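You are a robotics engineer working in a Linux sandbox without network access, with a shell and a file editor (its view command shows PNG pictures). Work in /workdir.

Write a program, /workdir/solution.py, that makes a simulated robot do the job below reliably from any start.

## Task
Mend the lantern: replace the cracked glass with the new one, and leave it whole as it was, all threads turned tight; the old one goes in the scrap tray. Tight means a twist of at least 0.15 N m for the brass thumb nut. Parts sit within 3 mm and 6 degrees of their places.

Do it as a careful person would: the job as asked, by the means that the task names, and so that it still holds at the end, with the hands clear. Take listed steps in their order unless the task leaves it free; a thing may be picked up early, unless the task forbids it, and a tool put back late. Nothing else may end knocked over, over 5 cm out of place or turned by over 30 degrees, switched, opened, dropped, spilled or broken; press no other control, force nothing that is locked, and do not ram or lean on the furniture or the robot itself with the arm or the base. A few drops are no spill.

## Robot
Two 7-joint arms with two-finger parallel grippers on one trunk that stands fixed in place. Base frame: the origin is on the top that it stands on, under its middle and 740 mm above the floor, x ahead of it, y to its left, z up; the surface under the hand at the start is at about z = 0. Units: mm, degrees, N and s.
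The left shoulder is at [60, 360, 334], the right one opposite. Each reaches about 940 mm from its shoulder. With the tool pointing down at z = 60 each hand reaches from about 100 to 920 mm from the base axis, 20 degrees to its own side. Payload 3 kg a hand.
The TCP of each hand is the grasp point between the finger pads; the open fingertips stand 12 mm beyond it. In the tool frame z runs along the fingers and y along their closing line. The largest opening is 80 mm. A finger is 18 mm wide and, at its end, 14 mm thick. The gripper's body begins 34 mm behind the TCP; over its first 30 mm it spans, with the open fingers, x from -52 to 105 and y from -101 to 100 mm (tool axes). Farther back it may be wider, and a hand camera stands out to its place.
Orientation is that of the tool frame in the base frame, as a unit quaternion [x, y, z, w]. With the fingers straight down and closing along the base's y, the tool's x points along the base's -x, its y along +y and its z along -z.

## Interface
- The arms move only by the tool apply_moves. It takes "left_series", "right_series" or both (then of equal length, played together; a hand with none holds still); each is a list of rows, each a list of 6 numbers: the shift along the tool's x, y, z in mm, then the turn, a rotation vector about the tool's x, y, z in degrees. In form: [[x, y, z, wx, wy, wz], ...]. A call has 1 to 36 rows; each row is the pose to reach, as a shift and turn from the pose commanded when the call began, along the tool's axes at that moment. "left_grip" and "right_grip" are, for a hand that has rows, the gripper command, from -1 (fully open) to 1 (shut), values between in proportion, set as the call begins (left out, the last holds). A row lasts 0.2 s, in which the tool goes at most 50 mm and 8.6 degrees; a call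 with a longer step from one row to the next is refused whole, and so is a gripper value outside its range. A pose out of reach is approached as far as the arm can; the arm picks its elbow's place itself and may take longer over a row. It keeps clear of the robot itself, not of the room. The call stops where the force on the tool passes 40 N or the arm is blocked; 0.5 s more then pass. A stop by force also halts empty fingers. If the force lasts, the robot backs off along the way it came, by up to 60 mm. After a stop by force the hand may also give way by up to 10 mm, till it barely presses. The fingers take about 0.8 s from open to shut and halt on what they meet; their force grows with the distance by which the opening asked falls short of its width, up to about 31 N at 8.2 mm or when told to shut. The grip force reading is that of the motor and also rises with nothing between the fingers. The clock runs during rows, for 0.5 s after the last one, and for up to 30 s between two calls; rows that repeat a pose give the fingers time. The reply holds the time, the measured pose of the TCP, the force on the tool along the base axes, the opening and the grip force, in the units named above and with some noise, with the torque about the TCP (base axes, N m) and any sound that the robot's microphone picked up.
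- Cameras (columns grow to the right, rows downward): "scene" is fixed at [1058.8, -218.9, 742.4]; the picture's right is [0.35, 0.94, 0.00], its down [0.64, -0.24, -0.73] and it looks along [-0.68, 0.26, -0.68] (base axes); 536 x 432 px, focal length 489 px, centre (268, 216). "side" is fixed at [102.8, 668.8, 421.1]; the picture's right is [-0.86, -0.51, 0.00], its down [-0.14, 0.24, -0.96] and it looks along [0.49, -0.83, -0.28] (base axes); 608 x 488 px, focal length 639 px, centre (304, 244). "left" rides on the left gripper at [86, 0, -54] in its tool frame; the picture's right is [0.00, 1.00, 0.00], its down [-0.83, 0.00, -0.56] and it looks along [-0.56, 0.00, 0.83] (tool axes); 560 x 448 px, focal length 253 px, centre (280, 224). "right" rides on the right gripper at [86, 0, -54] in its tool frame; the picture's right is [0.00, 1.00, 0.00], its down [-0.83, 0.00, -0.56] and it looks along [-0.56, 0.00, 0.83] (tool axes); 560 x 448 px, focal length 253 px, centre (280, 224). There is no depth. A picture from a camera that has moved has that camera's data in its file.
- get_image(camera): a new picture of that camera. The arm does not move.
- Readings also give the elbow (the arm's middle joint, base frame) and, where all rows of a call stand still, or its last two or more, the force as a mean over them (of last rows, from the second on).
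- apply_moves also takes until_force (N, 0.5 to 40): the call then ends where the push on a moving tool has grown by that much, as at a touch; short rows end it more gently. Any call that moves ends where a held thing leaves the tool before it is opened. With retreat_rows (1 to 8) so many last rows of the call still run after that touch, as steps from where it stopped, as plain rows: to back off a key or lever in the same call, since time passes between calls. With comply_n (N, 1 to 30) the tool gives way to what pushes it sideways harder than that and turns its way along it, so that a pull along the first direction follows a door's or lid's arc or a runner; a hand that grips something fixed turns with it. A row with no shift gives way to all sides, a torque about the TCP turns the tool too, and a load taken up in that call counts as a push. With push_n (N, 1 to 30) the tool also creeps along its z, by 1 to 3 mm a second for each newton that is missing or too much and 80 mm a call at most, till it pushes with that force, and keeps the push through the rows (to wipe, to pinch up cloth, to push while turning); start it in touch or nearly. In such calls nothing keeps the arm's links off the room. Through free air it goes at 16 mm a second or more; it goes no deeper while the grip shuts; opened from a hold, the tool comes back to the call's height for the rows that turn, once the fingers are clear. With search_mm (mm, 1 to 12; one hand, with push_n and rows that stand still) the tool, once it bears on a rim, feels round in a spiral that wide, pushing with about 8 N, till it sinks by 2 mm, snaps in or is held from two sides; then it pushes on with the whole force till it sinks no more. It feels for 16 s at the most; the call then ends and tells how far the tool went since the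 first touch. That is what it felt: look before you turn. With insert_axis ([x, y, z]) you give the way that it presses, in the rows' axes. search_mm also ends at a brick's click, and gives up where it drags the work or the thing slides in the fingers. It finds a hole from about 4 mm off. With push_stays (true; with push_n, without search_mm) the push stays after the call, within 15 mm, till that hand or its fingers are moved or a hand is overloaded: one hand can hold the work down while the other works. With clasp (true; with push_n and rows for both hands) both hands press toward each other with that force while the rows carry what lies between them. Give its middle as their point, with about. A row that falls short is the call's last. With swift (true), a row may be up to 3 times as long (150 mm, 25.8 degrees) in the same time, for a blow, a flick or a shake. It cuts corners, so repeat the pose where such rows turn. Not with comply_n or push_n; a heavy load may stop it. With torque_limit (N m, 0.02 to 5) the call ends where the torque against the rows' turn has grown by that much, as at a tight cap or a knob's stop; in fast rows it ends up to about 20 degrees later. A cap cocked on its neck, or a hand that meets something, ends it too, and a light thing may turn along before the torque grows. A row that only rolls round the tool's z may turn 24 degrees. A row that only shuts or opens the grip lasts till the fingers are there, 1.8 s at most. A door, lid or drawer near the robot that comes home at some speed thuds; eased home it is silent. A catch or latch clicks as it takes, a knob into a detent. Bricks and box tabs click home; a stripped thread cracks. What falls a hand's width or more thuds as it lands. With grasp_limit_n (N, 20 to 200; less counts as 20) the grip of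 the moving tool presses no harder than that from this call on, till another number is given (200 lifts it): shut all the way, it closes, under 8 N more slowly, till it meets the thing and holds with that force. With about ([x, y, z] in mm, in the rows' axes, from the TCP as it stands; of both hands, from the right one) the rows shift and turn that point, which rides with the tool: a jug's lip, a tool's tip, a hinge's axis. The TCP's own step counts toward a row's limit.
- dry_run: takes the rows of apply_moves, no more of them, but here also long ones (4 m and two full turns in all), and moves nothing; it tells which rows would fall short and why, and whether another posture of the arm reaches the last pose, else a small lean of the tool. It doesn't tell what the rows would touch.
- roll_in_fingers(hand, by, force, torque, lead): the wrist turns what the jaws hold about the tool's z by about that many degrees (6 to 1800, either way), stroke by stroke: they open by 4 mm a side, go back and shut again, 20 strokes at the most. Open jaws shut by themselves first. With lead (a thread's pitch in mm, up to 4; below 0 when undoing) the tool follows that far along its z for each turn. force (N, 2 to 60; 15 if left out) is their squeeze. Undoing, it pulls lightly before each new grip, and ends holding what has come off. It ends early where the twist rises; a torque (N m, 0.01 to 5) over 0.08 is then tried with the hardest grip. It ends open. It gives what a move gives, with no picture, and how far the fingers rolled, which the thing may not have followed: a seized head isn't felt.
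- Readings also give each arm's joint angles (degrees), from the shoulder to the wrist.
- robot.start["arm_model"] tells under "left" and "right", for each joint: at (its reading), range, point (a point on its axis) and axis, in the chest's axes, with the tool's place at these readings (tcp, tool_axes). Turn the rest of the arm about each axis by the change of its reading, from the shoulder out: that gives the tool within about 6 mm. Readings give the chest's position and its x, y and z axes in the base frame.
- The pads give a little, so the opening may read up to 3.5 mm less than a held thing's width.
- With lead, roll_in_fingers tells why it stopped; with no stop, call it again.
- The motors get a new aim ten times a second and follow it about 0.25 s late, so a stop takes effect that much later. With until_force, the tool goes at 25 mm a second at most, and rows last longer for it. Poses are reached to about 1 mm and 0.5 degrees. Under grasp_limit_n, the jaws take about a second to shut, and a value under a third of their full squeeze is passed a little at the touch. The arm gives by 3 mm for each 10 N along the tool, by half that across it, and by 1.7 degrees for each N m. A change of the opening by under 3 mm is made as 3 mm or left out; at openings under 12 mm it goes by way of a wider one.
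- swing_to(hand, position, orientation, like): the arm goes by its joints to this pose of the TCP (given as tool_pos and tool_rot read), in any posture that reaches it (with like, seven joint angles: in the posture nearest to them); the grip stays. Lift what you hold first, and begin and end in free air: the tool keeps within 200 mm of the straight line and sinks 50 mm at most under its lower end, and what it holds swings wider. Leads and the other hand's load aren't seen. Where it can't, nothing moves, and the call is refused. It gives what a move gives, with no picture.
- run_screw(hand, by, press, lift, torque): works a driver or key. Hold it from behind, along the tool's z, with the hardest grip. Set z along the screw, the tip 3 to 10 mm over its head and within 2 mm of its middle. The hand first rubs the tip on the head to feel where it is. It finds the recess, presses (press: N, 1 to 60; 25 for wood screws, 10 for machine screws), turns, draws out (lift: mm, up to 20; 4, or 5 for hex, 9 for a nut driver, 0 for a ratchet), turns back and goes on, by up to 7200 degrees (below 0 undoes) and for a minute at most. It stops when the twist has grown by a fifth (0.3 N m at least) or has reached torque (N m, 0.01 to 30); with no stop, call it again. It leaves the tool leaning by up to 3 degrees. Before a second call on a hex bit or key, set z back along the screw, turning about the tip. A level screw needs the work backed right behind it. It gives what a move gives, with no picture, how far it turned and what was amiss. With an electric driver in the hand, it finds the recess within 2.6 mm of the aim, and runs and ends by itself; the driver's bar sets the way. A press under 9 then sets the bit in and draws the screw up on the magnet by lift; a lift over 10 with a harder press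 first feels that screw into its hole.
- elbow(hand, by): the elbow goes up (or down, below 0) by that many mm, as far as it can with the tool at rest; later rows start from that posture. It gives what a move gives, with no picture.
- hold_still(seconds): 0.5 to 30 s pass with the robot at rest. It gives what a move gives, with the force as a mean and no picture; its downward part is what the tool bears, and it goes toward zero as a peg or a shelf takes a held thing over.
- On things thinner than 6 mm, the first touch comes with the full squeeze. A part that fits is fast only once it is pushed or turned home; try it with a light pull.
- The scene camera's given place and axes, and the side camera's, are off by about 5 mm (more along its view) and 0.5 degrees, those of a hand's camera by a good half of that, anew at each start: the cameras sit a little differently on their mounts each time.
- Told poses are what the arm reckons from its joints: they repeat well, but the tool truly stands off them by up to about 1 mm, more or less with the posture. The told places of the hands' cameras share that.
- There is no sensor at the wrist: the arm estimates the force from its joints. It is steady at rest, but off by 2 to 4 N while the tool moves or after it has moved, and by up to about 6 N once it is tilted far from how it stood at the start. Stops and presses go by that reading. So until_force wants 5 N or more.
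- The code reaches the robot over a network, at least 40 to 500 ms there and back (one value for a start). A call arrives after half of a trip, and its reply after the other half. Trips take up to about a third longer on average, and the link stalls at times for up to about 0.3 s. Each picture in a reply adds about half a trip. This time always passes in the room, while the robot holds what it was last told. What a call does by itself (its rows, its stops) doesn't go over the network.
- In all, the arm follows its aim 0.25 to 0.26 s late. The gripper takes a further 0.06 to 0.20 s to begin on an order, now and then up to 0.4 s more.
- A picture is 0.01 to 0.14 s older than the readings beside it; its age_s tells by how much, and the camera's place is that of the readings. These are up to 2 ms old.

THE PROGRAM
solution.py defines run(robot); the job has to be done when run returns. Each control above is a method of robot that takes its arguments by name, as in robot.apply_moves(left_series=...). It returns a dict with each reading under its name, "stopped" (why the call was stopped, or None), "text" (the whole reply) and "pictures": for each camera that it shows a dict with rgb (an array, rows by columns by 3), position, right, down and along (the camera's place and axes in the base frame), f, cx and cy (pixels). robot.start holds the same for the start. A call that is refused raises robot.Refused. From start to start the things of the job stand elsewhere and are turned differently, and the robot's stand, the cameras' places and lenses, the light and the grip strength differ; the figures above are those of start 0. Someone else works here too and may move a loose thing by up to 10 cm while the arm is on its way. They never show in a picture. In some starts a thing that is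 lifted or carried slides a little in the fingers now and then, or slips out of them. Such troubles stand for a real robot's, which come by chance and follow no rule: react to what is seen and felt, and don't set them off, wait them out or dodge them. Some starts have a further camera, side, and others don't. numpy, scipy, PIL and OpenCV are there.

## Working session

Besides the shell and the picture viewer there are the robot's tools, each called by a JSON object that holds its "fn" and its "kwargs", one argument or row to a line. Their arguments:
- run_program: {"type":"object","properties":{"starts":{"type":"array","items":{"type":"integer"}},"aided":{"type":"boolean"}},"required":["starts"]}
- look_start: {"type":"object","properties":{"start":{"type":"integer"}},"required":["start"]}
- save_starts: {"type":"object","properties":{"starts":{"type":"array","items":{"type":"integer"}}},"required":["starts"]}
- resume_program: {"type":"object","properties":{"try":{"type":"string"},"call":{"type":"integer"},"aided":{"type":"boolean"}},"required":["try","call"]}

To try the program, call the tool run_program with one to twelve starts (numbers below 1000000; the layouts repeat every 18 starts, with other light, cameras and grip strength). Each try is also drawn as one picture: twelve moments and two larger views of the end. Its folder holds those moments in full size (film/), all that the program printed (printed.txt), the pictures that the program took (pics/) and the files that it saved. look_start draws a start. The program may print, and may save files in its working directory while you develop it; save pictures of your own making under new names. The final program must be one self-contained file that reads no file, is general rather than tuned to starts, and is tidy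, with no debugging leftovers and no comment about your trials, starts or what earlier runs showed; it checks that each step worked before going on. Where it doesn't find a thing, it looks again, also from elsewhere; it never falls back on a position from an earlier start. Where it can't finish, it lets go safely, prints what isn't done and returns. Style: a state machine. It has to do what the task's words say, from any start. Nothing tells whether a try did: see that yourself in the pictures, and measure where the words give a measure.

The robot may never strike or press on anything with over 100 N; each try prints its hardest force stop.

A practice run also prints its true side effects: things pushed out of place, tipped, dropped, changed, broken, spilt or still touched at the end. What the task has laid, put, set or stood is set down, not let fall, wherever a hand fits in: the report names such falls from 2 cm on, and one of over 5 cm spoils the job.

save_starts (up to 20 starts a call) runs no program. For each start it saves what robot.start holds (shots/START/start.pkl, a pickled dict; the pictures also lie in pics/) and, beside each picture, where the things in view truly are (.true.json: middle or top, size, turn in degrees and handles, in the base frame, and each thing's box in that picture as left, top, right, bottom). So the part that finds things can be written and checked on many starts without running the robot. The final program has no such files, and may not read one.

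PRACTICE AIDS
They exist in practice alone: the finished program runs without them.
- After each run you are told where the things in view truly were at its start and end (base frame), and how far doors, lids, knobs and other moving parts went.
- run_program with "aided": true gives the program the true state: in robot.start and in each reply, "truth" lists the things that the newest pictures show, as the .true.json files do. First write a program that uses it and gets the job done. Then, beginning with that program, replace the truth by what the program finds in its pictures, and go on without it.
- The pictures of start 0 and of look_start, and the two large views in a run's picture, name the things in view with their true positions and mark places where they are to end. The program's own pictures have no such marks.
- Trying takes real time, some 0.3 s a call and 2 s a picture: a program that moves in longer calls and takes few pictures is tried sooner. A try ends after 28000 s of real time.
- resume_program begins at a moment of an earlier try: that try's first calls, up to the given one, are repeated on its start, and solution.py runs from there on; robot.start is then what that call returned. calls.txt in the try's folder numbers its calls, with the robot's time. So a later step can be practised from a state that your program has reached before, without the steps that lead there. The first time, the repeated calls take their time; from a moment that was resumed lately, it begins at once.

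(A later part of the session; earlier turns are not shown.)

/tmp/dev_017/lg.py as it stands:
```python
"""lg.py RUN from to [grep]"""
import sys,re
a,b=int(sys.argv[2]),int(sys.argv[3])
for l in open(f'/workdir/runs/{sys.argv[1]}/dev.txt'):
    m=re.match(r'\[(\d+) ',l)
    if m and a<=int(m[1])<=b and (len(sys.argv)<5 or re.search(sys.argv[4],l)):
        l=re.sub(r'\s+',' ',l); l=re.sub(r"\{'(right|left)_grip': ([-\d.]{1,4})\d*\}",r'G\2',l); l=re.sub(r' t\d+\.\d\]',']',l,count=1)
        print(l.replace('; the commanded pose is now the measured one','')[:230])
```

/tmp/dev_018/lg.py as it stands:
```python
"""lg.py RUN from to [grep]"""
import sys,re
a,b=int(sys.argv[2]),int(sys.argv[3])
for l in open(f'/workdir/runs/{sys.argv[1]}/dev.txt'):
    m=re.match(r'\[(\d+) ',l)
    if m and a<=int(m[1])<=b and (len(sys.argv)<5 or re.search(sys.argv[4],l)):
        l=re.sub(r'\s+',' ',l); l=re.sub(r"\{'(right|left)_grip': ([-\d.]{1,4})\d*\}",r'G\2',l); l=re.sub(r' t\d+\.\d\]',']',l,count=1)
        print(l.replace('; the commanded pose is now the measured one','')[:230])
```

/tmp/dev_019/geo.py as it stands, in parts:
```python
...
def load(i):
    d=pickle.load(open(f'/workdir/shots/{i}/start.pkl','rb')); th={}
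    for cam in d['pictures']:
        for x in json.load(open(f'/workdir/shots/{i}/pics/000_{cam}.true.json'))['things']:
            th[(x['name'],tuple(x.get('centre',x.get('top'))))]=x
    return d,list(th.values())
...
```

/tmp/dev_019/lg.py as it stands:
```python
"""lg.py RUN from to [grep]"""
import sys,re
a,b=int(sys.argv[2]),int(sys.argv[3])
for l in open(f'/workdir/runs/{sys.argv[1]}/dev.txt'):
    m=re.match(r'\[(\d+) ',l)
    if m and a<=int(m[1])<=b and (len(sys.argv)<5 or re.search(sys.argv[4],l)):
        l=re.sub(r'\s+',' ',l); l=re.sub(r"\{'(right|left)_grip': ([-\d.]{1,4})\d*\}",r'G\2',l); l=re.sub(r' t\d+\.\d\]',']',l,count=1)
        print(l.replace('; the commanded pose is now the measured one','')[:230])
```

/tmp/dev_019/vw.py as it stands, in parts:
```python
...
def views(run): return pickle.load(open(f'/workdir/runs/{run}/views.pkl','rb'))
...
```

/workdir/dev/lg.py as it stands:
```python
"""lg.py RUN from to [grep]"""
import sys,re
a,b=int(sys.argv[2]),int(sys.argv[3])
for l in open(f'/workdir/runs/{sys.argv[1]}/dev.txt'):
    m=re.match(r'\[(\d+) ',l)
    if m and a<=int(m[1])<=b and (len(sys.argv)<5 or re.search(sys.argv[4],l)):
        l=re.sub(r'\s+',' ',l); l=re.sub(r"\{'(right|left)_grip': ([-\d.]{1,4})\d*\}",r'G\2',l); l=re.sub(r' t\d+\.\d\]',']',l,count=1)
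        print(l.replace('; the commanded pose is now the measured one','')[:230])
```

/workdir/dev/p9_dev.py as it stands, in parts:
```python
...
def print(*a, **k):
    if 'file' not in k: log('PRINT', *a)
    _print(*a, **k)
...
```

```bash
cd /workdir; sed -n 301,600p dev/p5_job.py; cat dev/p9_dev.py
```

```text
            if len(choices) > 20:
                break
        self.set_down(arm, at_height((self.go(arm, choices)[1] * part.held).place, 0), Where.TABLE)

    def scrap(self, part):
        arm = self.holder(part)
        for _ in range(3):
            place = at_height(self.tray.place, TRAY_FLOOR)
            poses = [self.holding_at(arm, place, yaw) for yaw in self.yaws_at(arm, place)]
            self.go(arm, self.clear_choices(arm, poses, arm.WIDE, TRAY_H + 15, self.blocks()))
            if not self.find_tray([self.view(arm.side)], place, 130.0):
                raise OutOfSight("the tray is not where it was")
            if length(self.tray.place[:2] - place[:2]) < 15:
                return self.set_down(arm, at_height(self.tray.place, TRAY_FLOOR), Where.TRAY)
        raise Trouble("the tray does not stay put")

    # ------------------------------------------------------------------ fitting parts into the lantern

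    def check_load(self, arm, view):
        self.measure_load(arm, view)
        if arm.load.askew:
            raise Trouble(f"the {arm.load.name} has slid in the fingers")

    def seat(self, arm, yaw, over, tolerance):
        """Lowers the load onto its seat from a height over it; where it catches on a rim, feels for the way in."""
        part = arm.load
        place = self.lantern(part.seat)
        arm.settle(self.holding_at(arm, place + over * UP, yaw))
        if self.lower(arm, place[2]) > tolerance:
            arm.play([arm.aim] * 2, push_n=6.0, search_mm=3.5)
        self.measure_load(arm, self.view(arm.side))
        carried = arm.pose * part.held
        if abs(self.underside(arm) - place[2]) > tolerance or length(carried.place - place) > 5.0 or carried.tilt > 5.0:
            part.askew = True
            arm.feel(place[2] + over - self.underside(arm), 4.0, 12.0)
            raise Trouble(f"the {part.name} does not go into its place")
        self.let_go(arm, Where.LANTERN)

    def seat_glass(self, part):
        arm, over = self.main, CANDLE_TOP + 18 - FOOT_H
        poses = [self.holding_at(arm, self.lantern(part.seat), yaw) for yaw in self.between_rods(arm)]
        yaw = self.go(arm, [[pose.raised(over), pose] for pose in poses])[0].yaw
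        view = self.view(arm.side)
        self.check_load(arm, view)
        if self.measure_lantern(view) > 6.0:
            raise Trouble("the lantern has moved")
        self.seat(arm, yaw, over, 3.0)

    def seat_roof(self, part):
        arm, over = self.main, ROD_TOP + 8 - COLLAR_TOP
        poses = [self.seat_of(part).turned(end * UP) * part.held.inverse() for end in (0, 180)]
        pose = self.go(arm, [[pose.raised(over + 15), pose] for pose in poses])[0]
        end = 180.0 * (abs(wrap((pose * part.held).yaw - self.lantern.yaw)) > 90)
        collar = ROD_OFFSET * abs(heading(pose.yaw) @ heading(self.lantern.yaw))
        if self.try_go(arm, [[pose.shifted((ahead - collar) * heading(pose.yaw) + 10 * UP)] for ahead in (84, 72)]):
            if self.measure_lantern(self.view(arm.side)) > 6.0:
                raise Trouble("the lantern has moved")
            self.go(arm, [[pose]])
        self.check_load(arm, self.view(arm.side))
        self.seat(arm, (self.seat_of(part).turned(end * UP) * part.held.inverse()).yaw, over, 2.5)

    # ------------------------------------------------------------------ the nuts

    def over_rod(self, nut, yaw, rise=0.0):
        return Pose.downward(at_height(self.lantern(nut.seat), self.STROKE_HEIGHT + rise), yaw)

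    def go_over_rod(self, nut, rise, opening=None):
        """Takes the hand over a nut's rod, and gives the least and greatest yaw that it can roll to there.

        The camera stays on the outside: so the hand's body passes beside the chimney's ring.
        """
        arm, middle = self.main, float(bearing(self.lantern.place - self.lantern(nut.seat)))
        yaws = [yaw for yaw in middle + np.arange(-self.STROKE, self.STROKE + 1, 5) if arm.spans(self.over_rod(nut, yaw))]
        ranges = [(low, high) for low in yaws[::2] for high in yaws[::-2] if high - low >= 25]
        ranges.sort(key=lambda ends: ends[0] - ends[1])
        choices = [[self.over_rod(nut, *stop) for stop in ((low, rise), (low, 0), ((low + high) / 2, 0), (high, 0), (high, rise))]
                   for low, high in ranges]
        return ranges[choices.index(self.go(arm, choices, opening))]

    def roll_and_view(self, yaw):
        arm = self.main
        arm.play(arm.rolled(yaw) + arm.rolled(yaw)[-1:])
        return self.view(arm.side)

    def centre_on(self, nut, yaw):
        """Measures a nut on its rod while the open hand rolls to a yaw."""
        first = self.view(self.main.side)
        if abs(self.turn_about(nut, first)) > 8.0:
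            raise Trouble("the lantern has turned")
        result = fit([first, self.roll_and_view(yaw)], NUT, self.pose_of(nut), UPRIGHT, 6.0)
        if not result.good:
            raise Trouble("the nut is not on its rod")
        nut.seat[2] = np.clip(result.pose.place[2], NUT_SEAT, THREAD_TOP)
        shift = at_height(result.pose.place - self.lantern(nut.seat), 0)
        self.lantern = self.lantern.shifted(shift)
        if length(shift) > 5.0:
            raise Trouble("the lantern has moved")

    def reach_round(self, nut, tighten):
        """Brings the open fingers down round a nut; gives the yaws at which strokes begin and end."""
        arm = self.main
        low, high = self.go_over_rod(nut, 60.0, self.STROKE_OPENING + 6)
        if self.measure_lantern(self.view(arm.side)) > 5.0:
            low, high = self.go_over_rod(nut, 60.0)
        begin, end = (high, low) if tighten else (low, high)
        arm.settle(self.over_rod(nut, end, 25.0))
        self.centre_on(nut, begin)
        arm.settle(self.over_rod(nut, begin, 14.0))
        if arm.feel(-14.0, 3.0, 7.0):
            raise Trouble("the hand met something on its way down to the nut")
        return begin, end

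    def pinch(self, nut, poses=()):
        """Shuts the fingers on a nut, and goes on through the poses."""
        arm = self.main
        arm.play([arm.aim] + list(poses), 0.0)
        if not nut.fits(arm.opening):
            raise Trouble("the fingers missed the nut")

    def roll_back(self, begin):
        arm = self.main
        arm.play([arm.aim] + arm.rolled(begin), self.STROKE_OPENING)

    def regrip(self, nut, begin):
        """Opens, rolls back, and centres the hand on the nut again."""
        arm = self.main
        arm.grip(self.STROKE_OPENING)
        self.centre_on(nut, begin)
        arm.settle(self.over_rod(nut, begin))

    def comes_off(self):
        """Pulls lightly at the nut in the fingers: they rise only with a nut that is free."""
        arm, start = self.main, self.main.aim
        height = arm.pose.place[2]
        arm.move(start.raised(2.5))
        if arm.pose.place[2] - height > 1.4:
            return True
        arm.move(start)
        return False

    def loosen(self, nut, begin, end):
        """The first strokes, made slowly: quick ones would take the whole lantern along."""
        arm = self.main
        for _ in range(int(60 / abs(end - begin)) + 1):
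            self.pinch(nut)
            arm.play(arm.rolled(end, 3.5))
            along = self.turn_about(nut, self.view(arm.side))
            if along > 8.0:
                arm.play(arm.rolled(end - along, 3.5))
                self.turn_about(nut, self.view(arm.side))
                raise Trouble("the lantern turns along with the nut")
            self.roll_back(begin)

    def unscrew(self, nut):
        arm = self.main
        begin, end = self.reach_round(nut, tighten=False)
        self.loosen(nut, begin, end)
        for _ in range(16):
            self.pinch(nut, arm.rolled(end))
            for _ in range(int(270 / abs(end - begin))):
                self.roll_back(begin)
                self.pinch(nut, arm.rolled(end))
            grip = arm.pose
            if nut.seat[2] > THREAD_TOP - 2.0 and self.comes_off():
                return self.take(arm, nut, self.seat_of(nut).shifted(arm.pose.place - grip.place))
            self.regrip(nut, begin)
        raise Trouble("the nut does not come off")

    def set_nut(self, nut):
        arm = self.main
        nut.seat[2] = THREAD_TOP
        low, high = self.go_over_rod(nut, 60.0)
        if self.measure_lantern(self.view(arm.side)) > 5.0:
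            low, high = self.go_over_rod(nut, 60.0)
        arm.settle(self.holding_at(arm, at_height(self.lantern(nut.seat), ROD_TOP + 20), low))
        views = [self.view(arm.side), self.roll_and_view(high)]
        self.check_load(arm, views[1])
        tip = fit(views, ROD_TIP, Pose.upright(at_height(self.lantern(nut.seat), 0)), STANDING, 4.0)
        if not tip.good:
            raise Trouble("the rod's tip is not to be seen")
        self.lantern = self.lantern.shifted(at_height(tip.pose.place - self.lantern(nut.seat), 0))
        self.seat(arm, high, ROD_TOP + 3 - THREAD_TOP, 2.0)

    def screw_in(self, nut, end):
        """One stroke inward.  Where the twist rises, gives the nut a last turn, lets go, and tells the twist it bore.

        The hand backs off a little after a stop, which eases the nut: so the last turn is made without a limit.
        """
        arm = self.main
        self.pinch(nut)
        if not arm.play(arm.rolled(end, 8.0), torque_limit=self.SEATING_TWIST):
            return None
        if wrap(arm.aim.yaw - end) < self.LAST_TURN:
            return 0.0
        arm.play(arm.rolled(arm.aim.yaw - self.LAST_TURN, 2.5))
        twist = arm.reading("wrist_torque")[2]
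        arm.grip(self.STROKE_OPENING)
        return twist - arm.reading("wrist_torque")[2]

    def tighten(self, nut):
        arm = self.main
        begin, end = self.reach_round(nut, tighten=True)
        for _ in range(int(1500 / abs(end - begin))):
            twist = self.screw_in(nut, end)
            for _ in range(int(270 / abs(end - begin)) if nut.seat[2] > NUT_SEAT + 1.5 else 0):
                if twist is None:
                    self.roll_back(begin)
                    twist = self.screw_in(nut, end)
            self.regrip(nut, begin)
            if twist is not None and twist >= self.TIGHT_TWIST and nut.seat[2] < NUT_SEAT + 1.0:
                nut.seat[2], nut.tight = NUT_SEAT, True
                arm.move(arm.aim.raised(70.0), 12.0)
                return
        raise Trouble("the nut does not get tight")

    # ------------------------------------------------------------------ ending

    def inspect(self, _):
        """Takes the hand up and away, and sees that the lantern is whole."""
        views = self.overview(self.main, self.lantern.place)
        if not views or not self.refit_lantern(views, 130.0):
            raise Trouble("the lantern does not look whole")
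        self.inspected = True

    def recover(self):
        """Takes stock after a trouble, and lifts the hands out of it."""
        for part in self.parts:
            if part.where is Where.ASTRAY:
                part.lose(part.middle(part.pose))
        for arm in self.arms:
            if arm.parked:
                continue
            try:
                arm.aim = arm.pose
                if not arm.load and arm.opening < 70:
                    arm.grip(arm.opening + 10)
                rise = float(np.clip(self.lift_for(arm, arm.aim), 10.0, 150.0))
                arm.feel_to(arm.aim.raised(rise) if arm.load else arm.aim.backed(rise), 5.0, 15.0)
            except Trouble as trouble:
                print(f"RECOVER: {trouble}")

    def give_up(self):
        """Sets down what the hands hold, on a free spot or else where they are, and tells what is not done."""
        for arm in self.arms:
            try:
                if arm.load:
                    self.put_aside(arm.load)
            except Trouble:
                self.recover()
            try:
                if arm.load:
                    self.lower(arm, 0.0)
                    self.let_go(arm, Where.ASTRAY)
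                if not arm.parked:
                    arm.feel(100.0, 5.0, 15.0)
            except Trouble as trouble:
                print(f"GIVE UP: {trouble}")
        left = [f"the {part.name} is not {'tight' if part in self.nuts else 'in its place'}" for part in self.parts_left()]
        print("Not done: " + ("; ".join(left) or "the last look at the lantern") + ".")


def run(robot):
    Job(robot).run()


# ===== development wrapper (never part of the final program)
import pickle, time as _time, traceback
np.set_printoptions(precision=1, suppress=True, linewidth=250)
_LOG = open('dev.txt', 'w'); _J = [None]; _N = [0]; _VIEWS = []
def log(*a):
    j = _J[0]; print(f"[{_N[0]} t{j.readings['time_s'] if j else 0}]", *a, file=_LOG, flush=True)
def truth(*names):
    t = _J[0].readings.get('truth') or []
    return ' | '.join(f"{x['name'][-9:]} {x.get('centre')} y{x.get('yaw')} t{x.get('tilt')}" for x in t if any(n in x['name'] for n in names))
class _R:
    def __init__(s, r): s.r = r; s.start = r.start; s.Refused = r.Refused; s.dry = s.drops = 0; s.rng = np.random.default_rng(int(r.start['pictures']['scene']['rgb'].sum()) if 'scene' in r.start.get('pictures', {}) else 1)
    def dropping(s, k):
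        j = _J[0]; h = 'left' if 'left_series' in k else 'right'; arm = [a for a in j.arms if a.side == h][0]; rows = k[h+'_series']
        if not arm.load or len(k) > 1 or len(rows) < 5 or s.drops >= MAXDROPS or not re.search(DROPWHAT, arm.load.name): return None
        if s.rng.random() > (DROP / 3 if arm.load.name == 'nut' else DROP) or j.lantern.place[1] > 200: return None
        n = int(s.rng.integers(1, len(rows))); s.drops += 1
        s.r.apply_moves(**{h+'_series': rows[:n]}); s.r.apply_moves(**{h+'_series': [[0.0]*6]*3, h+'_grip': 1 - (arm.load.span + 9) / 40})
        s.r.apply_moves(**{h+'_series': [[0.0]*6]*3 + [[0, 0, -25.0, 0, 0, 0]]})
        r = s.r.apply_moves(**{h+'_series': [[0.0]*6], h+'_grip': 1.0}); _N[0] += 3
        log('PRINT INJECTED DROP', arm.load.name, r[h+'_tool_pos']); r['stopped'] = 'the held thing left the tool'; return r
    def __getattr__(s, name):
        def f(**k):
            if name == 'dry_run': s.dry += 1
            try: r = s.dropping(k) if name == 'apply_moves' and DROP else None; r = r or getattr(s.r, name)(**k)
            except s.r.Refused as e:
                _N[0] += 1; log('REFUSED', name, e); raise
            _N[0] += 1
            if name == 'dry_run': s.text = r['text']
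            if name == 'get_image' and 'truth' in r: _J[0].readings['truth'] = r['truth']
            if name in ('apply_moves', 'swing_to'):
                h = k.get('hand') or ('left' if 'left_series' in k else 'right')
                P = Pose(r[h+'_tool_pos'], Rotation.from_quat(r[h+'_tool_rot']).as_matrix())
                o = {a: b for a, b in k.items() if 'series' not in a and name != 'swing_to'}
                log('   ', h[0], len(k.get(h+'_series', [])), o or '', P.place, f"y{P.yaw:.1f} tilt{180-P.tilt:.1f} F{r[h+'_contact_force']} Tz{r[h+'_wrist_torque'][2]} w{r[h+'_grip_width']} g{r[h+'_grasp_force']}", r['stopped'] or '', [l for l in r['text'].split('\n') if 'sound' in l.lower() or 'heard' in l.lower() or 'out of reach' in l] or '')
            return r
        return f
_fit = fit
def best_fit(views, shape, poses, freedom, reach=8.0):
    R = [_fit(views, shape, p, freedom, reach) for p in poses]; k = max(range(len(R)), key=lambda i: (R[i].good, R[i].support))
    log('  best_fit', k, 'of', len(R)); return fit(views, shape, poses[k], freedom, reach)
def fit(views, shape, pose, freedom, reach=8.0, camera=None):
    r = _fit(views, shape, pose, freedom, reach, camera)
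    name = [k for k, v in globals().items() if v is shape and k.isupper()] or ['LANTERN']
    log('  fit', name[0], [getattr(v, 'n', -1) for v in views], r.pose.place, f"y{r.pose.yaw:.1f} t{r.pose.tilt:.1f} d{r.pose.place-pose.place} s{r.support:.2f}", 'ok' if r.good else 'BAD', camera.mount if camera else '',
        truth({'NUT': 'nut', 'ROOF': 'roof', 'ROOF_RIM': 'roof', 'GLASS': 'glass', 'LANTERN': 'foot', 'ROD_TIP': 'foot'}.get(name[0], '?')))
    return r
_reaches = Arm.reaches
def reaches(self, poses):
    n = _reaches(self, poses)
    if n < len(poses):
        m = re.search(r'\(row \d+: (.*?);', self.robot.text); p = poses[n]
        log('   dry', self.side[0], f"{n}/{len(poses)} at {p.place.round()} y{wrap(p.yaw):.0f} roll{self.roll(p):.0f} to {poses[-1].place.round()} y{wrap(poses[-1].yaw):.0f}", m and m[1].replace('the arm would meet', ''))
    return n
Arm.reaches = reaches
_guesses = Workplace.guesses
def guesses(self, part, views, *a, **k):
    r = _guesses(self, part, views, *a, **k)
    log('  guesses', part.name, [v.n for v in views], [f"{part.middle(p)} t{p.tilt:.0f} s{v:.2f}" for p, v in r], truth(part.name.split()[-1])); return r
Workplace.guesses = guesses
_note = Workplace.note
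def note(self, part, pose):
    _note(self, part, pose); log('PRINT noted', part.name, part.where.name, part.middle(part.pose), f'tilt {part.pose.tilt:.0f} axis {bearing(part.pose.axes[:, 2]):.0f}', truth(part.name.split()[-1]))
Workplace.note = note
_view = Workplace.view
def view(self, name):
    v = _view(self, name); v.n = len(_VIEWS)
    _VIEWS.append(dict(n=v.n, call=_N[0], cam=name, jpg=cv2.imencode('.png', v.rgb.astype('u1'))[1], told=(v.told.place, v.told.axes), f=v.focal, c=v.centre, mount=v.camera.mount.copy(), wood=v.camera.wood, limbs=v.limbs,
                       tool=v.tool and (v.tool.place, v.tool.axes), opening=v.opening, load=v.load, truth=self.readings.get('truth'), state=getattr(self, 'now', None)))
    return v
Workplace.view = view
_next = Job.next_state
def next_state(self):
    s, p = _next(self); self.now = (s.name, p and p.name)
    log('STATE', s.name, p and p.name, 'dry', self.robot.dry, f'real {_time.time()-self.t0:.0f} cpu {_time.process_time():.0f}')
    snap = {k: v for k, v in self.__dict__.items() if k not in ('robot', 'readings')}
    try:
        for a in self.arms: a.robot = a.readings = None
        _SNAPS[_N[0]] = _dump(snap)
    finally:
        for a in self.arms: a.robot, a.readings = self.robot, self.readings
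    if STOP_AT and s.name == STOP_AT: return State.DONE, None
    return s, p
Job.next_state = next_state
_SNAPS = {}
_screw = Job.screw_in
def screw_in(self, *a):
    t = _screw(self, *a)
    if t is not None: log('TWIST', round(float(t), 2))
    return t
Job.screw_in = screw_in
def _dump(o):
    import io
    class P(pickle.Pickler):
        def persistent_id(s, x):
            for k, v in globals().items():
                if v is x and (isinstance(x, (type, Shape, Body)) or callable(x)) and getattr(x, '__module__', __name__) == __name__ and not k.startswith('_'): return k
    b = io.BytesIO(); P(b).dump(o); return b.getvalue()
def _load(b):
    import io
    class U(pickle.Unpickler):
        def persistent_load(s, k): return globals()[k]
    return U(io.BytesIO(b)).load()
_print = print
def print(*a, **k):
    if 'file' not in k: log('PRINT', *a)
    _print(*a, **k)
def run(robot):
    r = _R(robot)
    if RESUME:
        _N[0] = RESUME[0]; j = Job.__new__(Job); j.__dict__.update(_load(RESUME[1]))
        j.robot, j.readings = r, dict(robot.start)
        for a in j.arms: a.robot, a.readings = r, j.readings
    else: j = Job(r)
    j.t0 = _time.time(); _J[0] = j
    try:
        if 'experiment' in globals(): experiment(j)
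        else: j.run()
    except Exception:
        log(traceback.format_exc()); _print(traceback.format_exc()[-600:])
    finally:
        pickle.dump(_VIEWS, open('views.pkl', 'wb')); pickle.dump(_SNAPS, open('snaps.pkl', 'wb'))
```

```bash
cd /workdir; cat dev/sn.py dev/ed.py dev/t4.py dev/mp.py; cat /tmp/f.sh; ls runs | tail -15; grep -h "did not get there" -B1 runs/02[0-3]_*/dev.txt | cut -c1-260 | head -40
```

```text
import sys; sys.path.insert(0,"/workdir/dev")
from vw import *
import io
def snap(run,call):
    class U(pickle.Unpickler):
        def persistent_load(s,k): return globals()[k]
    j=Job.__new__(Job); j.__dict__.update(U(io.BytesIO(pickle.load(open(f'/workdir/runs/{run}/snaps.pkl','rb'))[call])).load()); return j
class Stop(Exception): pass
def offline(j):
    """dry runs always succeed; the first move raises Stop(path)"""
    for a in j.arms:
        a.reaches=lambda poses:len(poses)
        def play(poses,*x,a=a,**k): raise Stop(a.side,poses)
        a.play=play; a.park=lambda p,a=a:setattr(a,'parked',p)
def sub(p,a,b):
    p='/workdir/dev/'+{'0':'p0_head','1':'p1_view','2':'p2_find','3':'p3_arm','4':'p4_place','5':'p5_job','9':'p9_dev'}[p]+'.py'
    s=open(p).read(); assert s.count(a)==1,(p,a,s.count(a)); open(p,'w').write(s.replace(a,b))
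def func(p,name,new):
    """replace a def (method or function) by new text"""
    import re
    p='/workdir/dev/'+{'0':'p0_head','1':'p1_view','2':'p2_find','3':'p3_arm','4':'p4_place','5':'p5_job','9':'p9_dev'}[p]+'.py'
    L=open(p).read().split('\n'); I=[i for i,l in enumerate(L) if re.match(r'\s*def '+name+r'\(',l)]; assert len(I)==1,(name,I)
    i=I[0]; ind=len(L[i])-len(L[i].lstrip()); k=i+1
    while k<len(L) and (not L[k].strip() or len(L[k])-len(L[k].lstrip())>ind): k+=1
    while not L[k-1].strip(): k-=1
    if new.strip(): L[i:k]=new.strip('\n').split('\n')
    else: L[i:k+1]=[]
    open(p,'w').write('\n'.join(L))
"""leaflet finder offline"""
from vw import *
import time
def survey(run):
    V=views(run); V=[v for v in V if v.get('state') and v['state'][0]=='SURVEY'] or V[:10]
    fixed=[mkv(v) for v in V if v['cam'] in('scene','side')][:2]
    ov=[mkv(v) for v in V[len(fixed)+2:] if v['tool'] and v['tool'][0][2]>380][:3]
    for v in ov: v.camera=ov[0].camera; v.camera.mount=np.zeros(6)
    T={t["name"]:t for v in V[::-1] for t in v["truth"] or []}
    return fixed,ov,T
if __name__=='__main__':
  ims=[]
  for run in sorted(glob.glob('/workdir/runs/019*'))+['017_start16','017_start7']+sorted(glob.glob('/workdir/runs/010*')):
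    run=run.split('/')[-1]
    try: fixed,ov,T=survey(run)
    except Exception as e: print(run,repr(e)[:40]); continue
    if 'leaflet' not in T or not ov: print(run,'no truth'); continue
    L=Pose.upright(at_height(T['lantern roof']['centre'],0)); t=time.time(); table=TableMap(ov+fixed,L.place)
    p,s=find_leaflet(ov+fixed,L,table) if len(sys.argv)>1 else find_leaflet(ov+fixed,L)
    tp=Pose.upright(at_height(T['leaflet']['centre'],0),T['leaflet']['yaw'])
    print(run,len(fixed),len(ov),tp.inverse()(p.place)[:2],f"{wrap(p.yaw-tp.yaw):.0f} s{s:.2f} {time.time()-t:.1f}s lantern at",tp.inverse()(L.place)[:2])
    if run=='019_start7':
        w,d,h=LEAFLET_SIZE; c=np.array([(-w/2,-d/2,0),(w/2,-d/2,0),(w/2,d/2,h),(-w/2,d/2,h)])
        for v in fixed+ov:
            im=draw(v,k=1)
            for q,col in((tp,(0,255,0)),(p,(255,0,0))): cv2.polylines(im,[v.project(q(c)).astype('i4')],True,col,1)
            ims.append(cv2.resize(im,(520,416)))
        cv2.imwrite('/tmp/m.png',np.vstack([np.hstack(ims[:2]),np.hstack(ims[2:4])])[...,::-1])
"""top-down map of a snapshot"""
from sn import *
def tomap(j,extra=(),k=0.8,paths=()):
    im=np.full((800,1100,3),255,'u1')
    P=lambda p:(int(550-p[1]*k*0.9),int(650-p[0]*k*0.9)); s=k*0.9
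    pl=j.table.places[j.table.wood][::3]
    for p in pl: cv2.circle(im,P(p),2,(240,225,190),-1)
    for b in j.blocks():
        pts=[b.pose([sx*b.half_x,sy*b.half_y,0])+b.radius*heading(a+b.pose.yaw) for (sx,sy,a0) in ((1,1,0),(-1,1,90),(-1,-1,180),(1,-1,270)) for a in a0+np.arange(0,91,15)]
        cv2.polylines(im,[np.array([P(p) for p in pts])],True,(0,0,0),1)
    for a in j.arms: cv2.circle(im,P(a.aim.place),5,(255,0,0),-1); cv2.line(im,P(a.shoulder),P(a.aim.place),(255,0,0),1); cv2.line(im,P(a.aim.place),P(a.aim([86,0,0])),(0,150,0),2)
    for p,c in extra: cv2.circle(im,P(p),2,c,-1)
    return im
f () 
{ 
    python3 dev/lg.py $1 $2 $3 "${4:-.}" | sed -E 's/stopped in row ([0-9]+).*changed.*/STOP\1/; s/ (thumb nut|tern foot|tern roof|ked glass)//g' | cut -c1-${W:-150}
}
019_start5
019_start7
019_start8
020_start7
021_start7
022_start7
023_start10
023_start12
023_start14
023_start15
023_start16
023_start17
023_start6
023_start7
023_start9
[597 t546.4]     r 34 {'right_grip': -1.0} [233.7 100.9 164.3] y74.3 tilt0.6 F[0.3, -0.4, 1.3] Tz-0.08 w79.6 g0.0  
[597 t554.3] PRINT PICK_UP: the right arm did not get there: out of reach
--
[629 t841.5]     r 12 {'right_grip': -1.0} [ 50.7 -36.1 270.2] y-219.8 tilt0.1 F[0.0, 0.6, 0.1] Tz0.03 w80.0 g0.0 stopped in row 6 (right hand): the arm was blocked (upper arm on something outside); the commanded pose is now the measured one 
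[629 t844.2] PRINT SEARCH: the right arm did not get there: stopped in row 6 (right hand): the arm was blocked (upper arm on something outside); the commanded pose is now the measured one
--
[632 t845.2]     r 21 {'right_grip': -1.0} [ 50.8 -35.6 310.3] y-219.7 tilt0.3 F[1.1, -0.5, -1.4] Tz0.12 w80.0 g0.1 stopped in row 3 (right hand): the arm was blocked (upper arm on something outside); the commanded pose is now the measured one 
[632 t846.3] PRINT SEARCH: the right arm did not get there: stopped in row 3 (right hand): the arm was blocked (upper arm on something outside); the commanded pose is now the measured one
--
[635 t848.6]     r 20 {'right_grip': -1.0} [ 50.7 -35.9 411.4] y-219.6 tilt0.3 F[-0.1, -0.1, -0.3] Tz-0.01 w80.0 g0.0 stopped in row 4 (right hand): the arm was blocked (upper arm on something outside); the commanded pose is now the measured one 
[635 t850.8] PRINT SEARCH: the right arm did not get there: stopped in row 4 (right hand): the arm was blocked (upper arm on something outside); the commanded pose is now the measured one
--
[851 t1116.3]     r 12 {'right_grip': -1.0} [555.2 121.3 423.8] y-26.0 tilt0.3 F[0.4, -0.3, -0.5] Tz0.01 w80.0 g0.1  
[851 t1119.5] PRINT SEARCH: the right arm did not get there: out of reach
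--
[872 t1144.5]     r 25 {'right_grip': -1.0} [ 232.4 -124.1  363.9] y-241.3 tilt0.1 F[1.3, 0.3, -0.5] Tz-0.12 w80.0 g0.0 stopped in row 20 (right hand): the arm was blocked; the commanded pose is now the measured one 
[872 t1149.7] PRINT SEARCH: the right arm did not get there: stopped in row 20 (right hand): the arm was blocked; the commanded pose is now the measured one
--
[464 t714.4]     r 9  [446.3 153.7 107.5] y-257.1 tilt53.9 F[-0.7, 0.4, 0.3] Tz0.32 w23.0 g0.0  ['right hand out of reach, approached as far as the arm can: row 6 (row 6: the arm is stretched; short by 11.0 mm and 0.0 degrees)']
[464 t716.3] PRINT PUT_ASIDE: the right arm did not get there: out of reach
```

```bash
cd /workdir; python3 - <<'E'
import pickle,glob,numpy as np
for s in range(18):
    try: d=pickle.load(open(f'shots/{s}/start.pkl','rb'))
    except Exception as e: print(s,e); continue
    p=np.array(d['right_tool_pos']); q=np.array(d['left_tool_pos'])
    print(s,p,'r%.0f a%.0f'%(np.hypot(p[0]-60,p[1]+360),np.degrees(np.arctan2(p[1]+360,p[0]-60))),d['right_elbow'],q,d['right_joint angles'])
E
```

```text
0 [ 478.  -227.7  380.6] r438 a18 [20.0, -350.0, 658.0] [616.1 259.3 330.1] [6.3, -21.3, 10.1, 133.5, 3.9, 67.5, 14.3]
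1 [ 567.5 -288.8  384.1] r512 a8 [97.0, -352.1, 657.9] [605.4 248.  353.4] [4.6, -8.1, 3.2, 120.1, 0.5, 68.0, 7.6]
2 [ 606.9 -331.6  319.7] r548 a3 [146.1, -355.0, 648.9] [541.9 170.6 315. ] [3.7, 0.7, -0.7, 119.6, 0.0, 59.7, 3.0]
3 [ 497.6 -290.2  318.6] r443 a9 [44.9, -355.0, 659.9] [648.4 177.7 353.1] [4.4, -17.1, 4.5, 139.3, 1.6, 57.8, 7.8]
4 [ 529.6 -321.   313.9] r471 a5 [75.0, -355.0, 660.0] [640.  190.8 393.7] [1.0, -11.9, 3.6, 134.7, 0.9, 57.0, 4.1]
5 [ 482.5 -222.1  348.2] r444 a18 [33.2, -349.1, 659.0] [637.5 234.7 338.3] [7.2, -18.8, 10.2, 136.1, 3.6, 62.5, 15.1]
6 [ 544.8 -232.   324.5] r501 a15 [98.9, -346.0, 658.1] [554.6 233.4 334.5] [9.9, -7.3, 4.8, 128.2, 0.7, 59.1, 14.3]
7 [554.7  77.  313.7] r660 a41 [205.0, -241.1, 600.9] [433.9 512.9 337.2] [37.5, 20.5, 4.6, 93.6, -1.8, 66.0, 42.5]
8 [ 520.7 -260.7  404.9] r471 a12 [51.0, -352.1, 659.9] [633.4 271.5 316.7] [5.1, -15.9, 6.4, 125.0, 1.9, 70.7, 10.6]
9 [ 441.2 -322.2  389.8] r383 a6 [-35.2, -354.1, 645.9] [555.9  68.3 327.7] [0.2, -31.5, 4.7, 140.8, 2.6, 70.8, 3.4]
10 [ 621.4 -319.6  355.5] r563 a4 [151.0, -353.1, 647.9] [589.3 171.3 382.6] [4.9, 1.7, -0.7, 112.9, 0.0, 65.4, 4.1]
11 [ 530.9 -182.8  402.9] r503 a21 [82.2, -344.9, 659.9] [518.  216.5 363.1] [14.1, -10.2, 6.1, 119.5, 1.1, 70.6, 19.8]
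12 [ 552.1 -256.7  319.4] r503 a12 [103.0, -348.0, 657.9] [502.5 175.1 378.7] [6.8, -6.8, 4.9, 128.4, 0.7, 58.4, 11.3]
13 [ 416.2 -371.3  328.7] r356 a-2 [-50.0, -355.9, 641.8] [540.9  31.7 361.9] [-2.1, -34.2, 0.3, 152.0, 0.2, 62.2, -1.9]
14 [ 586.1 -328.4  311.1] r527 a3 [130.1, -355.0, 652.9] [585.  142.4 335.2] [1.9, -2.2, 1.5, 124.4, 0.1, 57.9, 3.4]
15 [ 476.5 -290.   306.8] r422 a10 [27.8, -355.1, 659.0] [483.1  43.6 391.5] [4.5, -20.1, 4.9, 143.9, 2.0, 56.1, 8.0]
16 [ 473.9 -232.9  405.4] r433 a17 [10.0, -349.8, 657.1] [642.1 201.5 384.3] [5.5, -22.9, 10.1, 131.2, 4.2, 71.5, 13.4]
17 [ 572.1 -320.7  316. ] r514 a4 [116.0, -355.0, 656.1] [560.4 153.9 375. ] [2.3, -4.7, 2.1, 126.6, 0.2, 58.1, 4.2]
```

```bash
cd /workdir; cat dev/vw.py; . /tmp/f.sh; f 023_start7 0 2000 'STATE|PRINT' | head -30; python3 - <<'E'
import pickle,glob,numpy as np
for r in sorted(glob.glob('runs/019*')+glob.glob('runs/023*')):
    V=pickle.load(open(r+'/views.pkl','rb')); E=[]
    for v in V:
        if v['cam']=='left': 
            continue
        if v['cam']=='right':
            p=v['tool'][0]; E.append((np.hypot(p[0]-60,p[1]+360),np.degrees(np.arctan2(p[1]+360,p[0]-60)),p[2],v['state'][0] if v['state'] else ''))
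    E.sort(); print(r[5:],[(int(a),int(b),int(c),d[:4]) for a,b,c,d in E[:3]])
E
```

```text
import sys,pickle,glob; sys.path.insert(0,'/workdir/dev')
from mont import *
exec(''.join(open(f).read() for f in sorted(glob.glob('/workdir/dev/p[0-8]_*.py'))))
np.set_printoptions(precision=1,suppress=True,linewidth=200)
def views(run): return pickle.load(open(f'/workdir/runs/{run}/views.pkl','rb'))
def mkv(d):
    cam=Camera(); cam.mount=d['mount']; cam.wood=d['wood']; cam.calibrated=bool(np.any(d['mount']))
    a=d['told'][1]; pic=dict(rgb=cv2.imdecode(d['jpg'],1),right=a[:,0],down=a[:,1],along=a[:,2],position=d['told'][0],f=d['f'],cx=d['c'][0]+.5,cy=d['c'][1]+.5)
    v=View(pic,cam,d['limbs'],d['tool'] and Pose(*d['tool']),d['opening'],d.get('load',())); v.d=d; return v
def tr(d,name): return [x for x in d['truth'] or [] if x['name']==name]
def draw(v,shape=None,pose=None,k=2,reach=2.0,box=None):
    im=cv2.resize((v.rgb*(0.6+0.4*v.map('open')[...,None])).astype('u1'),None,fx=k,fy=k,interpolation=cv2.INTER_CUBIC)
    if shape:
        e=find_edges(v,shape,pose,None,reach)
        if e:
            P=v.project(pose(e[0])); ok=e[3]&(abs(((P-e[1])*e[2]).sum(-1))<e[4])
            for p,q,o,f in zip(P,e[1],ok,e[3]):
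                cv2.circle(im,tuple(((p+.5)*k).astype(int)),1,(0,255,0) if o else (255,0,0) if f else (0,0,255),-1)
    return im if box is None else im[box[1]*k:box[3]*k,box[0]*k:box[2]*k]
[0] STATE SURVEY None dry 0 real 0 cpu 0 
[137] STATE UNSCREW nut dry 118 real 127 cpu 6 
[257] STATE PUT_ASIDE nut dry 119 real 462 cpu 7 
[267] STATE UNSCREW nut dry 120 real 506 cpu 8 
[430] STATE PUT_ASIDE nut dry 127 real 904 cpu 10 
[456] STATE PICK_UP roof dry 144 real 962 cpu 12 
[470] STATE PUT_ASIDE roof dry 145 real 988 cpu 13 
[479] STATE PICK_UP cracked glass dry 146 real 1014 cpu 14 
[495] STATE PUT_ASIDE cracked glass dry 149 real 1047 cpu 14 
[504] STATE PICK_UP cracked glass dry 150 real 1073 cpu 16 
[527] STATE SCRAP cracked glass dry 154 real 1112 cpu 17 
[537] STATE PICK_UP new glass dry 155 real 1142 cpu 17 
[554] STATE SEAT_GLASS new glass dry 157 real 1174 cpu 18 
[667] STATE PICK_UP roof dry 257 real 1341 cpu 21 
[677] STATE SEAT_ROOF roof dry 258 real 1358 cpu 22 
[679] PRINT SEAT_ROOF: the roof left the fingers 
[681] STATE SEARCH roof dry 259 real 1362 cpu 22 
[699] PRINT noted roof TABLE [160.3 50.5 1.5] tilt 0 axis 0 [160.0, 51.0, 33.0] y-118.0 t0 
[699] STATE PICK_UP roof dry 265 real 1394 cpu 27 
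[713] STATE SEAT_ROOF roof dry 266 real 1420 cpu 27 
[735] STATE PICK_UP nut dry 280 real 1444 cpu 27 
[747] STATE SET_NUT nut dry 281 real 1463 cpu 28 
[763] STATE TIGHTEN nut dry 282 real 1502 cpu 28 
[763] PRINT The lantern is mended, and the cracked glass is in the tray. 
019_start0 [(341, 44, 448, 'LOOK'), (342, 44, 450, 'INSP'), (343, 43, 449, 'SURV')]
019_start1 [(399, 38, 449, 'INSP'), (401, 38, 449, 'SURV'), (470, 63, 73, 'PUT_')]
019_start11 [(394, 49, 449, 'SURV'), (397, 50, 449, 'INSP'), (503, 20, 402, 'SURV')]
019_start13 [(344, 32, 450, 'SURV'), (355, 33, 450, 'INSP'), (356, -1, 328, 'SURV')]
019_start2 [(398, 38, 449, 'INSP'), (404, 38, 450, 'SURV'), (510, 25, 449, 'INSP')]
019_start3 [(389, 33, 449, 'INSP'), (405, 34, 450, 'SURV'), (443, 9, 318, 'SURV')]
019_start4 [(395, 33, 450, 'INSP'), (399, 33, 450, 'SURV'), (471, 4, 313, 'SURV')]
019_start5 [(343, 43, 450, 'SURV'), (345, 44, 450, 'INSP'), (444, 18, 348, 'SURV')]
019_start7 [(586, 73, 450, 'SURV'), (660, 41, 313, 'SURV'), (669, 67, 289, 'SURV')]
019_start8 [(393, 39, 450, 'INSP'), (397, 38, 449, 'SURV'), (471, 12, 404, 'SURV')]
023_start10 [(290, 54, 263, 'SEAR'), (290, 54, 263, 'SEAR'), (290, 54, 263, 'SEAR')]
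023_start12 [(343, 44, 450, 'SURV'), (454, 45, 239, 'SURV'), (454, 45, 239, 'SURV')]
023_start14 [(342, 43, 449, 'SURV'), (457, 58, 449, 'SURV'), (458, 28, 449, 'SURV')]
023_start15 [(356, 31, 450, 'SURV'), (413, 35, 450, 'SEAR'), (417, 56, 113, 'PICK')]
023_start16 [(396, 38, 450, 'SURV'), (402, 34, 449, 'SEAR'), (432, 17, 405, 'SURV')]
023_start17 [(302, 51, 449, 'SURV'), (408, 44, 169, 'UNSC'), (408, 44, 211, 'UNSC')]
023_start6 [(399, 39, 450, 'SURV'), (419, 70, 70, 'PUT_'), (419, 70, 38, 'PUT_')]
023_start7 [(307, 76, 449, 'SEAR'), (322, 46, 72, 'PUT_'), (322, 46, 38, 'PUT_')]
023_start9 [(361, 30, 450, 'SURV'), (383, 5, 389, 'SURV'), (432, 53, 70, 'PUT_')]
```

```bash
cd /workdir; . /tmp/f.sh; grep -l "upper arm on something" runs/0*/dev.txt; grep -l "the arm was blocked;" runs/0*/dev.txt; f 023_start12 860 873 | cut -c1-170 | tail -12;  f 023_start7 479 527 '^\[.*\] +[rl] [0-9]' | tail -22
```

```text
runs/023_start10/dev.txt
runs/023_start10/dev.txt
[492] r 2 [247.3 319.1 114.9] y25.9 tilt0.4 F[1.8, -0.7, 0.7] Tz0.09 w80.0 g0.0 
[493] r 1 G1.0 [247.3 319.1 114.8] y25.9 tilt0.4 F[1.7, -0.6, 0.7] Tz0.09 w55.2 g41.3 
[494] r 14 {'until_force': 12.0} [247.8 319. 183.8] y25.9 tilt0.4 F[2.3, -0.9, -1.3] Tz-0.06 w55.2 g41.4 
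[497] r 14 [368.2 259.9 120.2] y63.8 tilt0.7 F[1.4, -0.4, -0.8] Tz0.24 w55.2 g41.0 
[499] r 2 [368.2 259.8 119.9] y63.8 tilt0.7 F[1.5, -0.7, -1.0] Tz0.23 w55.2 g40.7 
[500] r 5 {'until_force': 7.0} [368.4 259.5 106.1] y63.8 tilt0.7 F[2.3, -1.3, 0.7] Tz0.22 w55.2 g40.5 
[501] r 14 {'until_force': 6.0} [367.8 259.9 96.8] y63.8 tilt0.5 F[1.1, -1.6, -0.2] Tz0.22 w55.2 g41.2 STOP12
[502] r 1 G-0.8 [367.8 259.9 96.7] y63.8 tilt0.5 F[1.4, -1.1, -0.6] Tz0.23 w75.4 g0.0 
[503] r 8 [368.3 259.2 169.9] y63.8 tilt0.5 F[0.4, -0.5, -2.1] Tz-0.13 w75.4 g0.1 
[505] r 7 [368.6 258.7 380.4] y63.8 tilt0.5 F[0.8, -1.1, -1.9] Tz0.05 w75.4 g0.1 
[506] r 0 [ 589.7 -304.8 401.3] y8.5 tilt5.9 F[-0.4, 3.4, -0.6] Tz-0.1 w75.4 g0.0 stopped (right hand): the force on the tool passed its limit at 40 N
[508] l 24 G-1.0 [366.5 259.4 220.1] y52.0 tilt0.1 F[-0.8, 0.9, 1.1] Tz0.24 w80.0 g0.1 
[511] l 12 G-1.0 [366.6 258.9 219.6] y-18.2 tilt0.3 F[0.5, 0.6, 1.0] Tz0.18 w80.0 g0.0 
[514] l 12 G-1.0 [366.8 259.2 219.8] y-88.2 tilt0.1 F[0.8, 1.6, -0.6] Tz0.2 w80.0 g0.1 
[517] l 8 G-1.0 [366.3 259. 172.3] y-78.2 tilt0.0 F[-0.8, 1.2, 0.8] Tz0.24 w80.0 g0.0 
[519] l 2 [368.4 259.8 171.3] y-77.7 tilt0.0 F[0.2, 1.8, 2.4] Tz0.2 w80.0 g0.1 
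[520] l 2 [368.5 259.5 172.2] y-78.2 tilt0.0 F[-0.7, 1.2, 0.6] Tz0.22 w80.0 g0.1 
[521] l 2 [367.9 260.5 172.2] y-78.1 tilt0.0 F[-0.5, 0.7, 0.0] Tz0.19 w80.0 g0.0 
[522] l 16 {'until_force': 7.0} [367.5 260. 97.3] y-78.2 tilt0.2 F[1.0, 0.2, -0.3] Tz0.2 w80.0 g0.0 
[524] l 2 [368.2 260.7 97.1] y-77.7 tilt0.1 F[0.0, 0.9, 1.3] Tz0.21 w80.0 g0.1 
[525] l 1 G1.0 [368.2 260.7 97. ] y-77.7 tilt0.1 F[0.0, 1.5, 1.4] Tz0.18 w55.9 g41.1 
[526] l 4 {'until_force': 12.0} [367.7 261. 112.3] y-77.7 tilt0.0 F[0.9, 1.0, -2.0] Tz0.21 w55.9 g40.7 
```

```bash
cd /workdir; . /tmp/f.sh; f 023_start10 380 900 'STATE|PRINT' | cut -c1-170 | head -30; f 023_start10 600 630 '^\[.*\] +[rl] [0-9]|guess' | tail; f 023_start10 852 872 '^\[.*\] +[rl] [0-9]' | tail -4
```

```text
[383] STATE PICK_UP new glass dry 17 real 1003 cpu 14 
[397] STATE SEAT_GLASS new glass dry 18 real 1025 cpu 15 
[407] STATE PICK_UP roof dry 19 real 1061 cpu 15 
[421] STATE SEAT_ROOF roof dry 20 real 1085 cpu 16 
[425] PRINT INJECTED DROP roof [287.9, 59.5, 141.7] 
[426] PRINT SEAT_ROOF: the roof left the fingers 
[428] STATE SEARCH roof dry 21 real 1094 cpu 16 
[446] PRINT noted roof TABLE [290.8 52.2 1.5] tilt 0 axis 0 [291.0, 52.0, 33.0] y137.0 t0 
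[446] STATE PICK_UP roof dry 27 real 1130 cpu 21 
[457] STATE SEAT_ROOF roof dry 28 real 1151 cpu 21 
[461] PRINT INJECTED DROP roof [291.4, 51.7, 140.9] 
[462] PRINT SEAT_ROOF: the roof left the fingers 
[464] STATE SEARCH roof dry 29 real 1159 cpu 21 
[482] PRINT noted roof TABLE [285.6 51. 1.5] tilt 0 axis 0 [286.0, 51.0, 33.0] y137.0 t0 
[482] STATE PICK_UP roof dry 35 real 1195 cpu 26 
[496] STATE SEAT_ROOF roof dry 36 real 1220 cpu 27 
[502] PRINT INJECTED DROP roof [500.4, 8.4, 228.9] 
[503] PRINT SEAT_ROOF: the roof left the fingers 
[505] STATE SEARCH roof dry 38 real 1240 cpu 27 
[629] PRINT SEARCH: the right arm did not get there: stopped in row 6 (right hand): the arm was blocked (upper arm on something outside) 
[630] STATE SEARCH roof dry 89 real 1438 cpu 35 
[632] PRINT SEARCH: the right arm did not get there: stopped in row 3 (right hand): the arm was blocked (upper arm on something outside) 
[633] STATE SEARCH roof dry 90 real 1442 cpu 35 
[635] PRINT SEARCH: the right arm did not get there: stopped in row 4 (right hand): the arm was blocked (upper arm on something outside) 
[636] STATE SEARCH roof dry 91 real 1445 cpu 35 
[851] PRINT SEARCH: the right arm did not get there: out of reach 
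[852] STATE SEARCH roof dry 186 real 1760 cpu 47 
[872] PRINT SEARCH: the right arm did not get there: stopped in row 20 (right hand): the arm was blocked 
[873] STATE SEARCH roof dry 193 real 1793 cpu 49 
[614] r 20 G-1.0 [390.1 94.1 451.9] y-213.9 tilt0.1 F[1.1, -0.2, -0.4] Tz0.01 w80.0 g0.2 
[615] guesses roof [123, 124, 125] ['[ 521.3 -120.2 62.3] t51 s0.37', '[ 51. -35.7 78.8] t84 s0.31', '[124.3 -46.8 74. ] t50 s0.27'] [-432.0, 274.0, -
[617] r 17 G-1.0 [ 521.3 -120.6 254.1] y-262.5 tilt0.2 F[1.0, 0.3, -0.3] Tz0.06 w80.0 g0.1 
[620] r 12 G-1.0 [ 521.8 -120.7 254.4] y27.5 tilt0.3 F[0.5, 0.8, -0.6] Tz-0.03 w80.0 g0.0 
[623] r 12 G-1.0 [ 521.2 -121.3 254.3] y-42.5 tilt0.1 F[0.7, -0.3, -0.9] Tz-0.02 w80.0 g0.1 
[624] guesses roof [126, 127, 128] ['[ 560.7 -138.2 66.9] t70 s0.24'] [-432.0, 274.0, -715.0] y-177.0 t139 
[624] guesses roof [126, 127, 128] [] [-432.0, 274.0, -715.0] y-177.0 t139 
[626] r 31 G-1.0 [ 51.3 -36.3 271.5] y-198.5 tilt0.3 F[0.3, -1.1, -0.2] Tz-0.12 w80.0 g0.0 
[629] r 12 G-1.0 [ 50.7 -36.1 270.2] y-219.8 tilt0.1 F[0.0, 0.6, 0.1] Tz0.03 w80.0 g0.0 stopped in row 6 (right hand): the arm was blocked (upper arm 
[630] r 2 {'until_force': 15.0} [ 50.8 -36.4 280.1] y-219.7 tilt0.1 F[0.9, 0.0, -0.4] Tz-0.16 w80.0 g0.0 
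[863] r 17 G-1.0 [249.8 -75.3 364.5] y-233.6 tilt0.3 F[0.3, -0.4, -0.4] Tz0.04 w80.0 g0.1 
[866] r 12 G-1.0 [249.7 -75.6 363.7] y56.6 tilt0.3 F[1.4, -0.2, -0.6] Tz-0.07 w80.0 g0.1 
[869] r 12 G-1.0 [249.8 -75.8 363.5] y-13.3 tilt0.3 F[0.9, 0.3, -0.6] Tz0.02 w80.0 g0.1 
[872] r 25 G-1.0 [ 232.4 -124.1 363.9] y-241.3 tilt0.1 F[1.3, 0.3, -0.5] Tz-0.12 w80.0 g0.0 stopped in row 20 (right hand): the arm was blocked 
```

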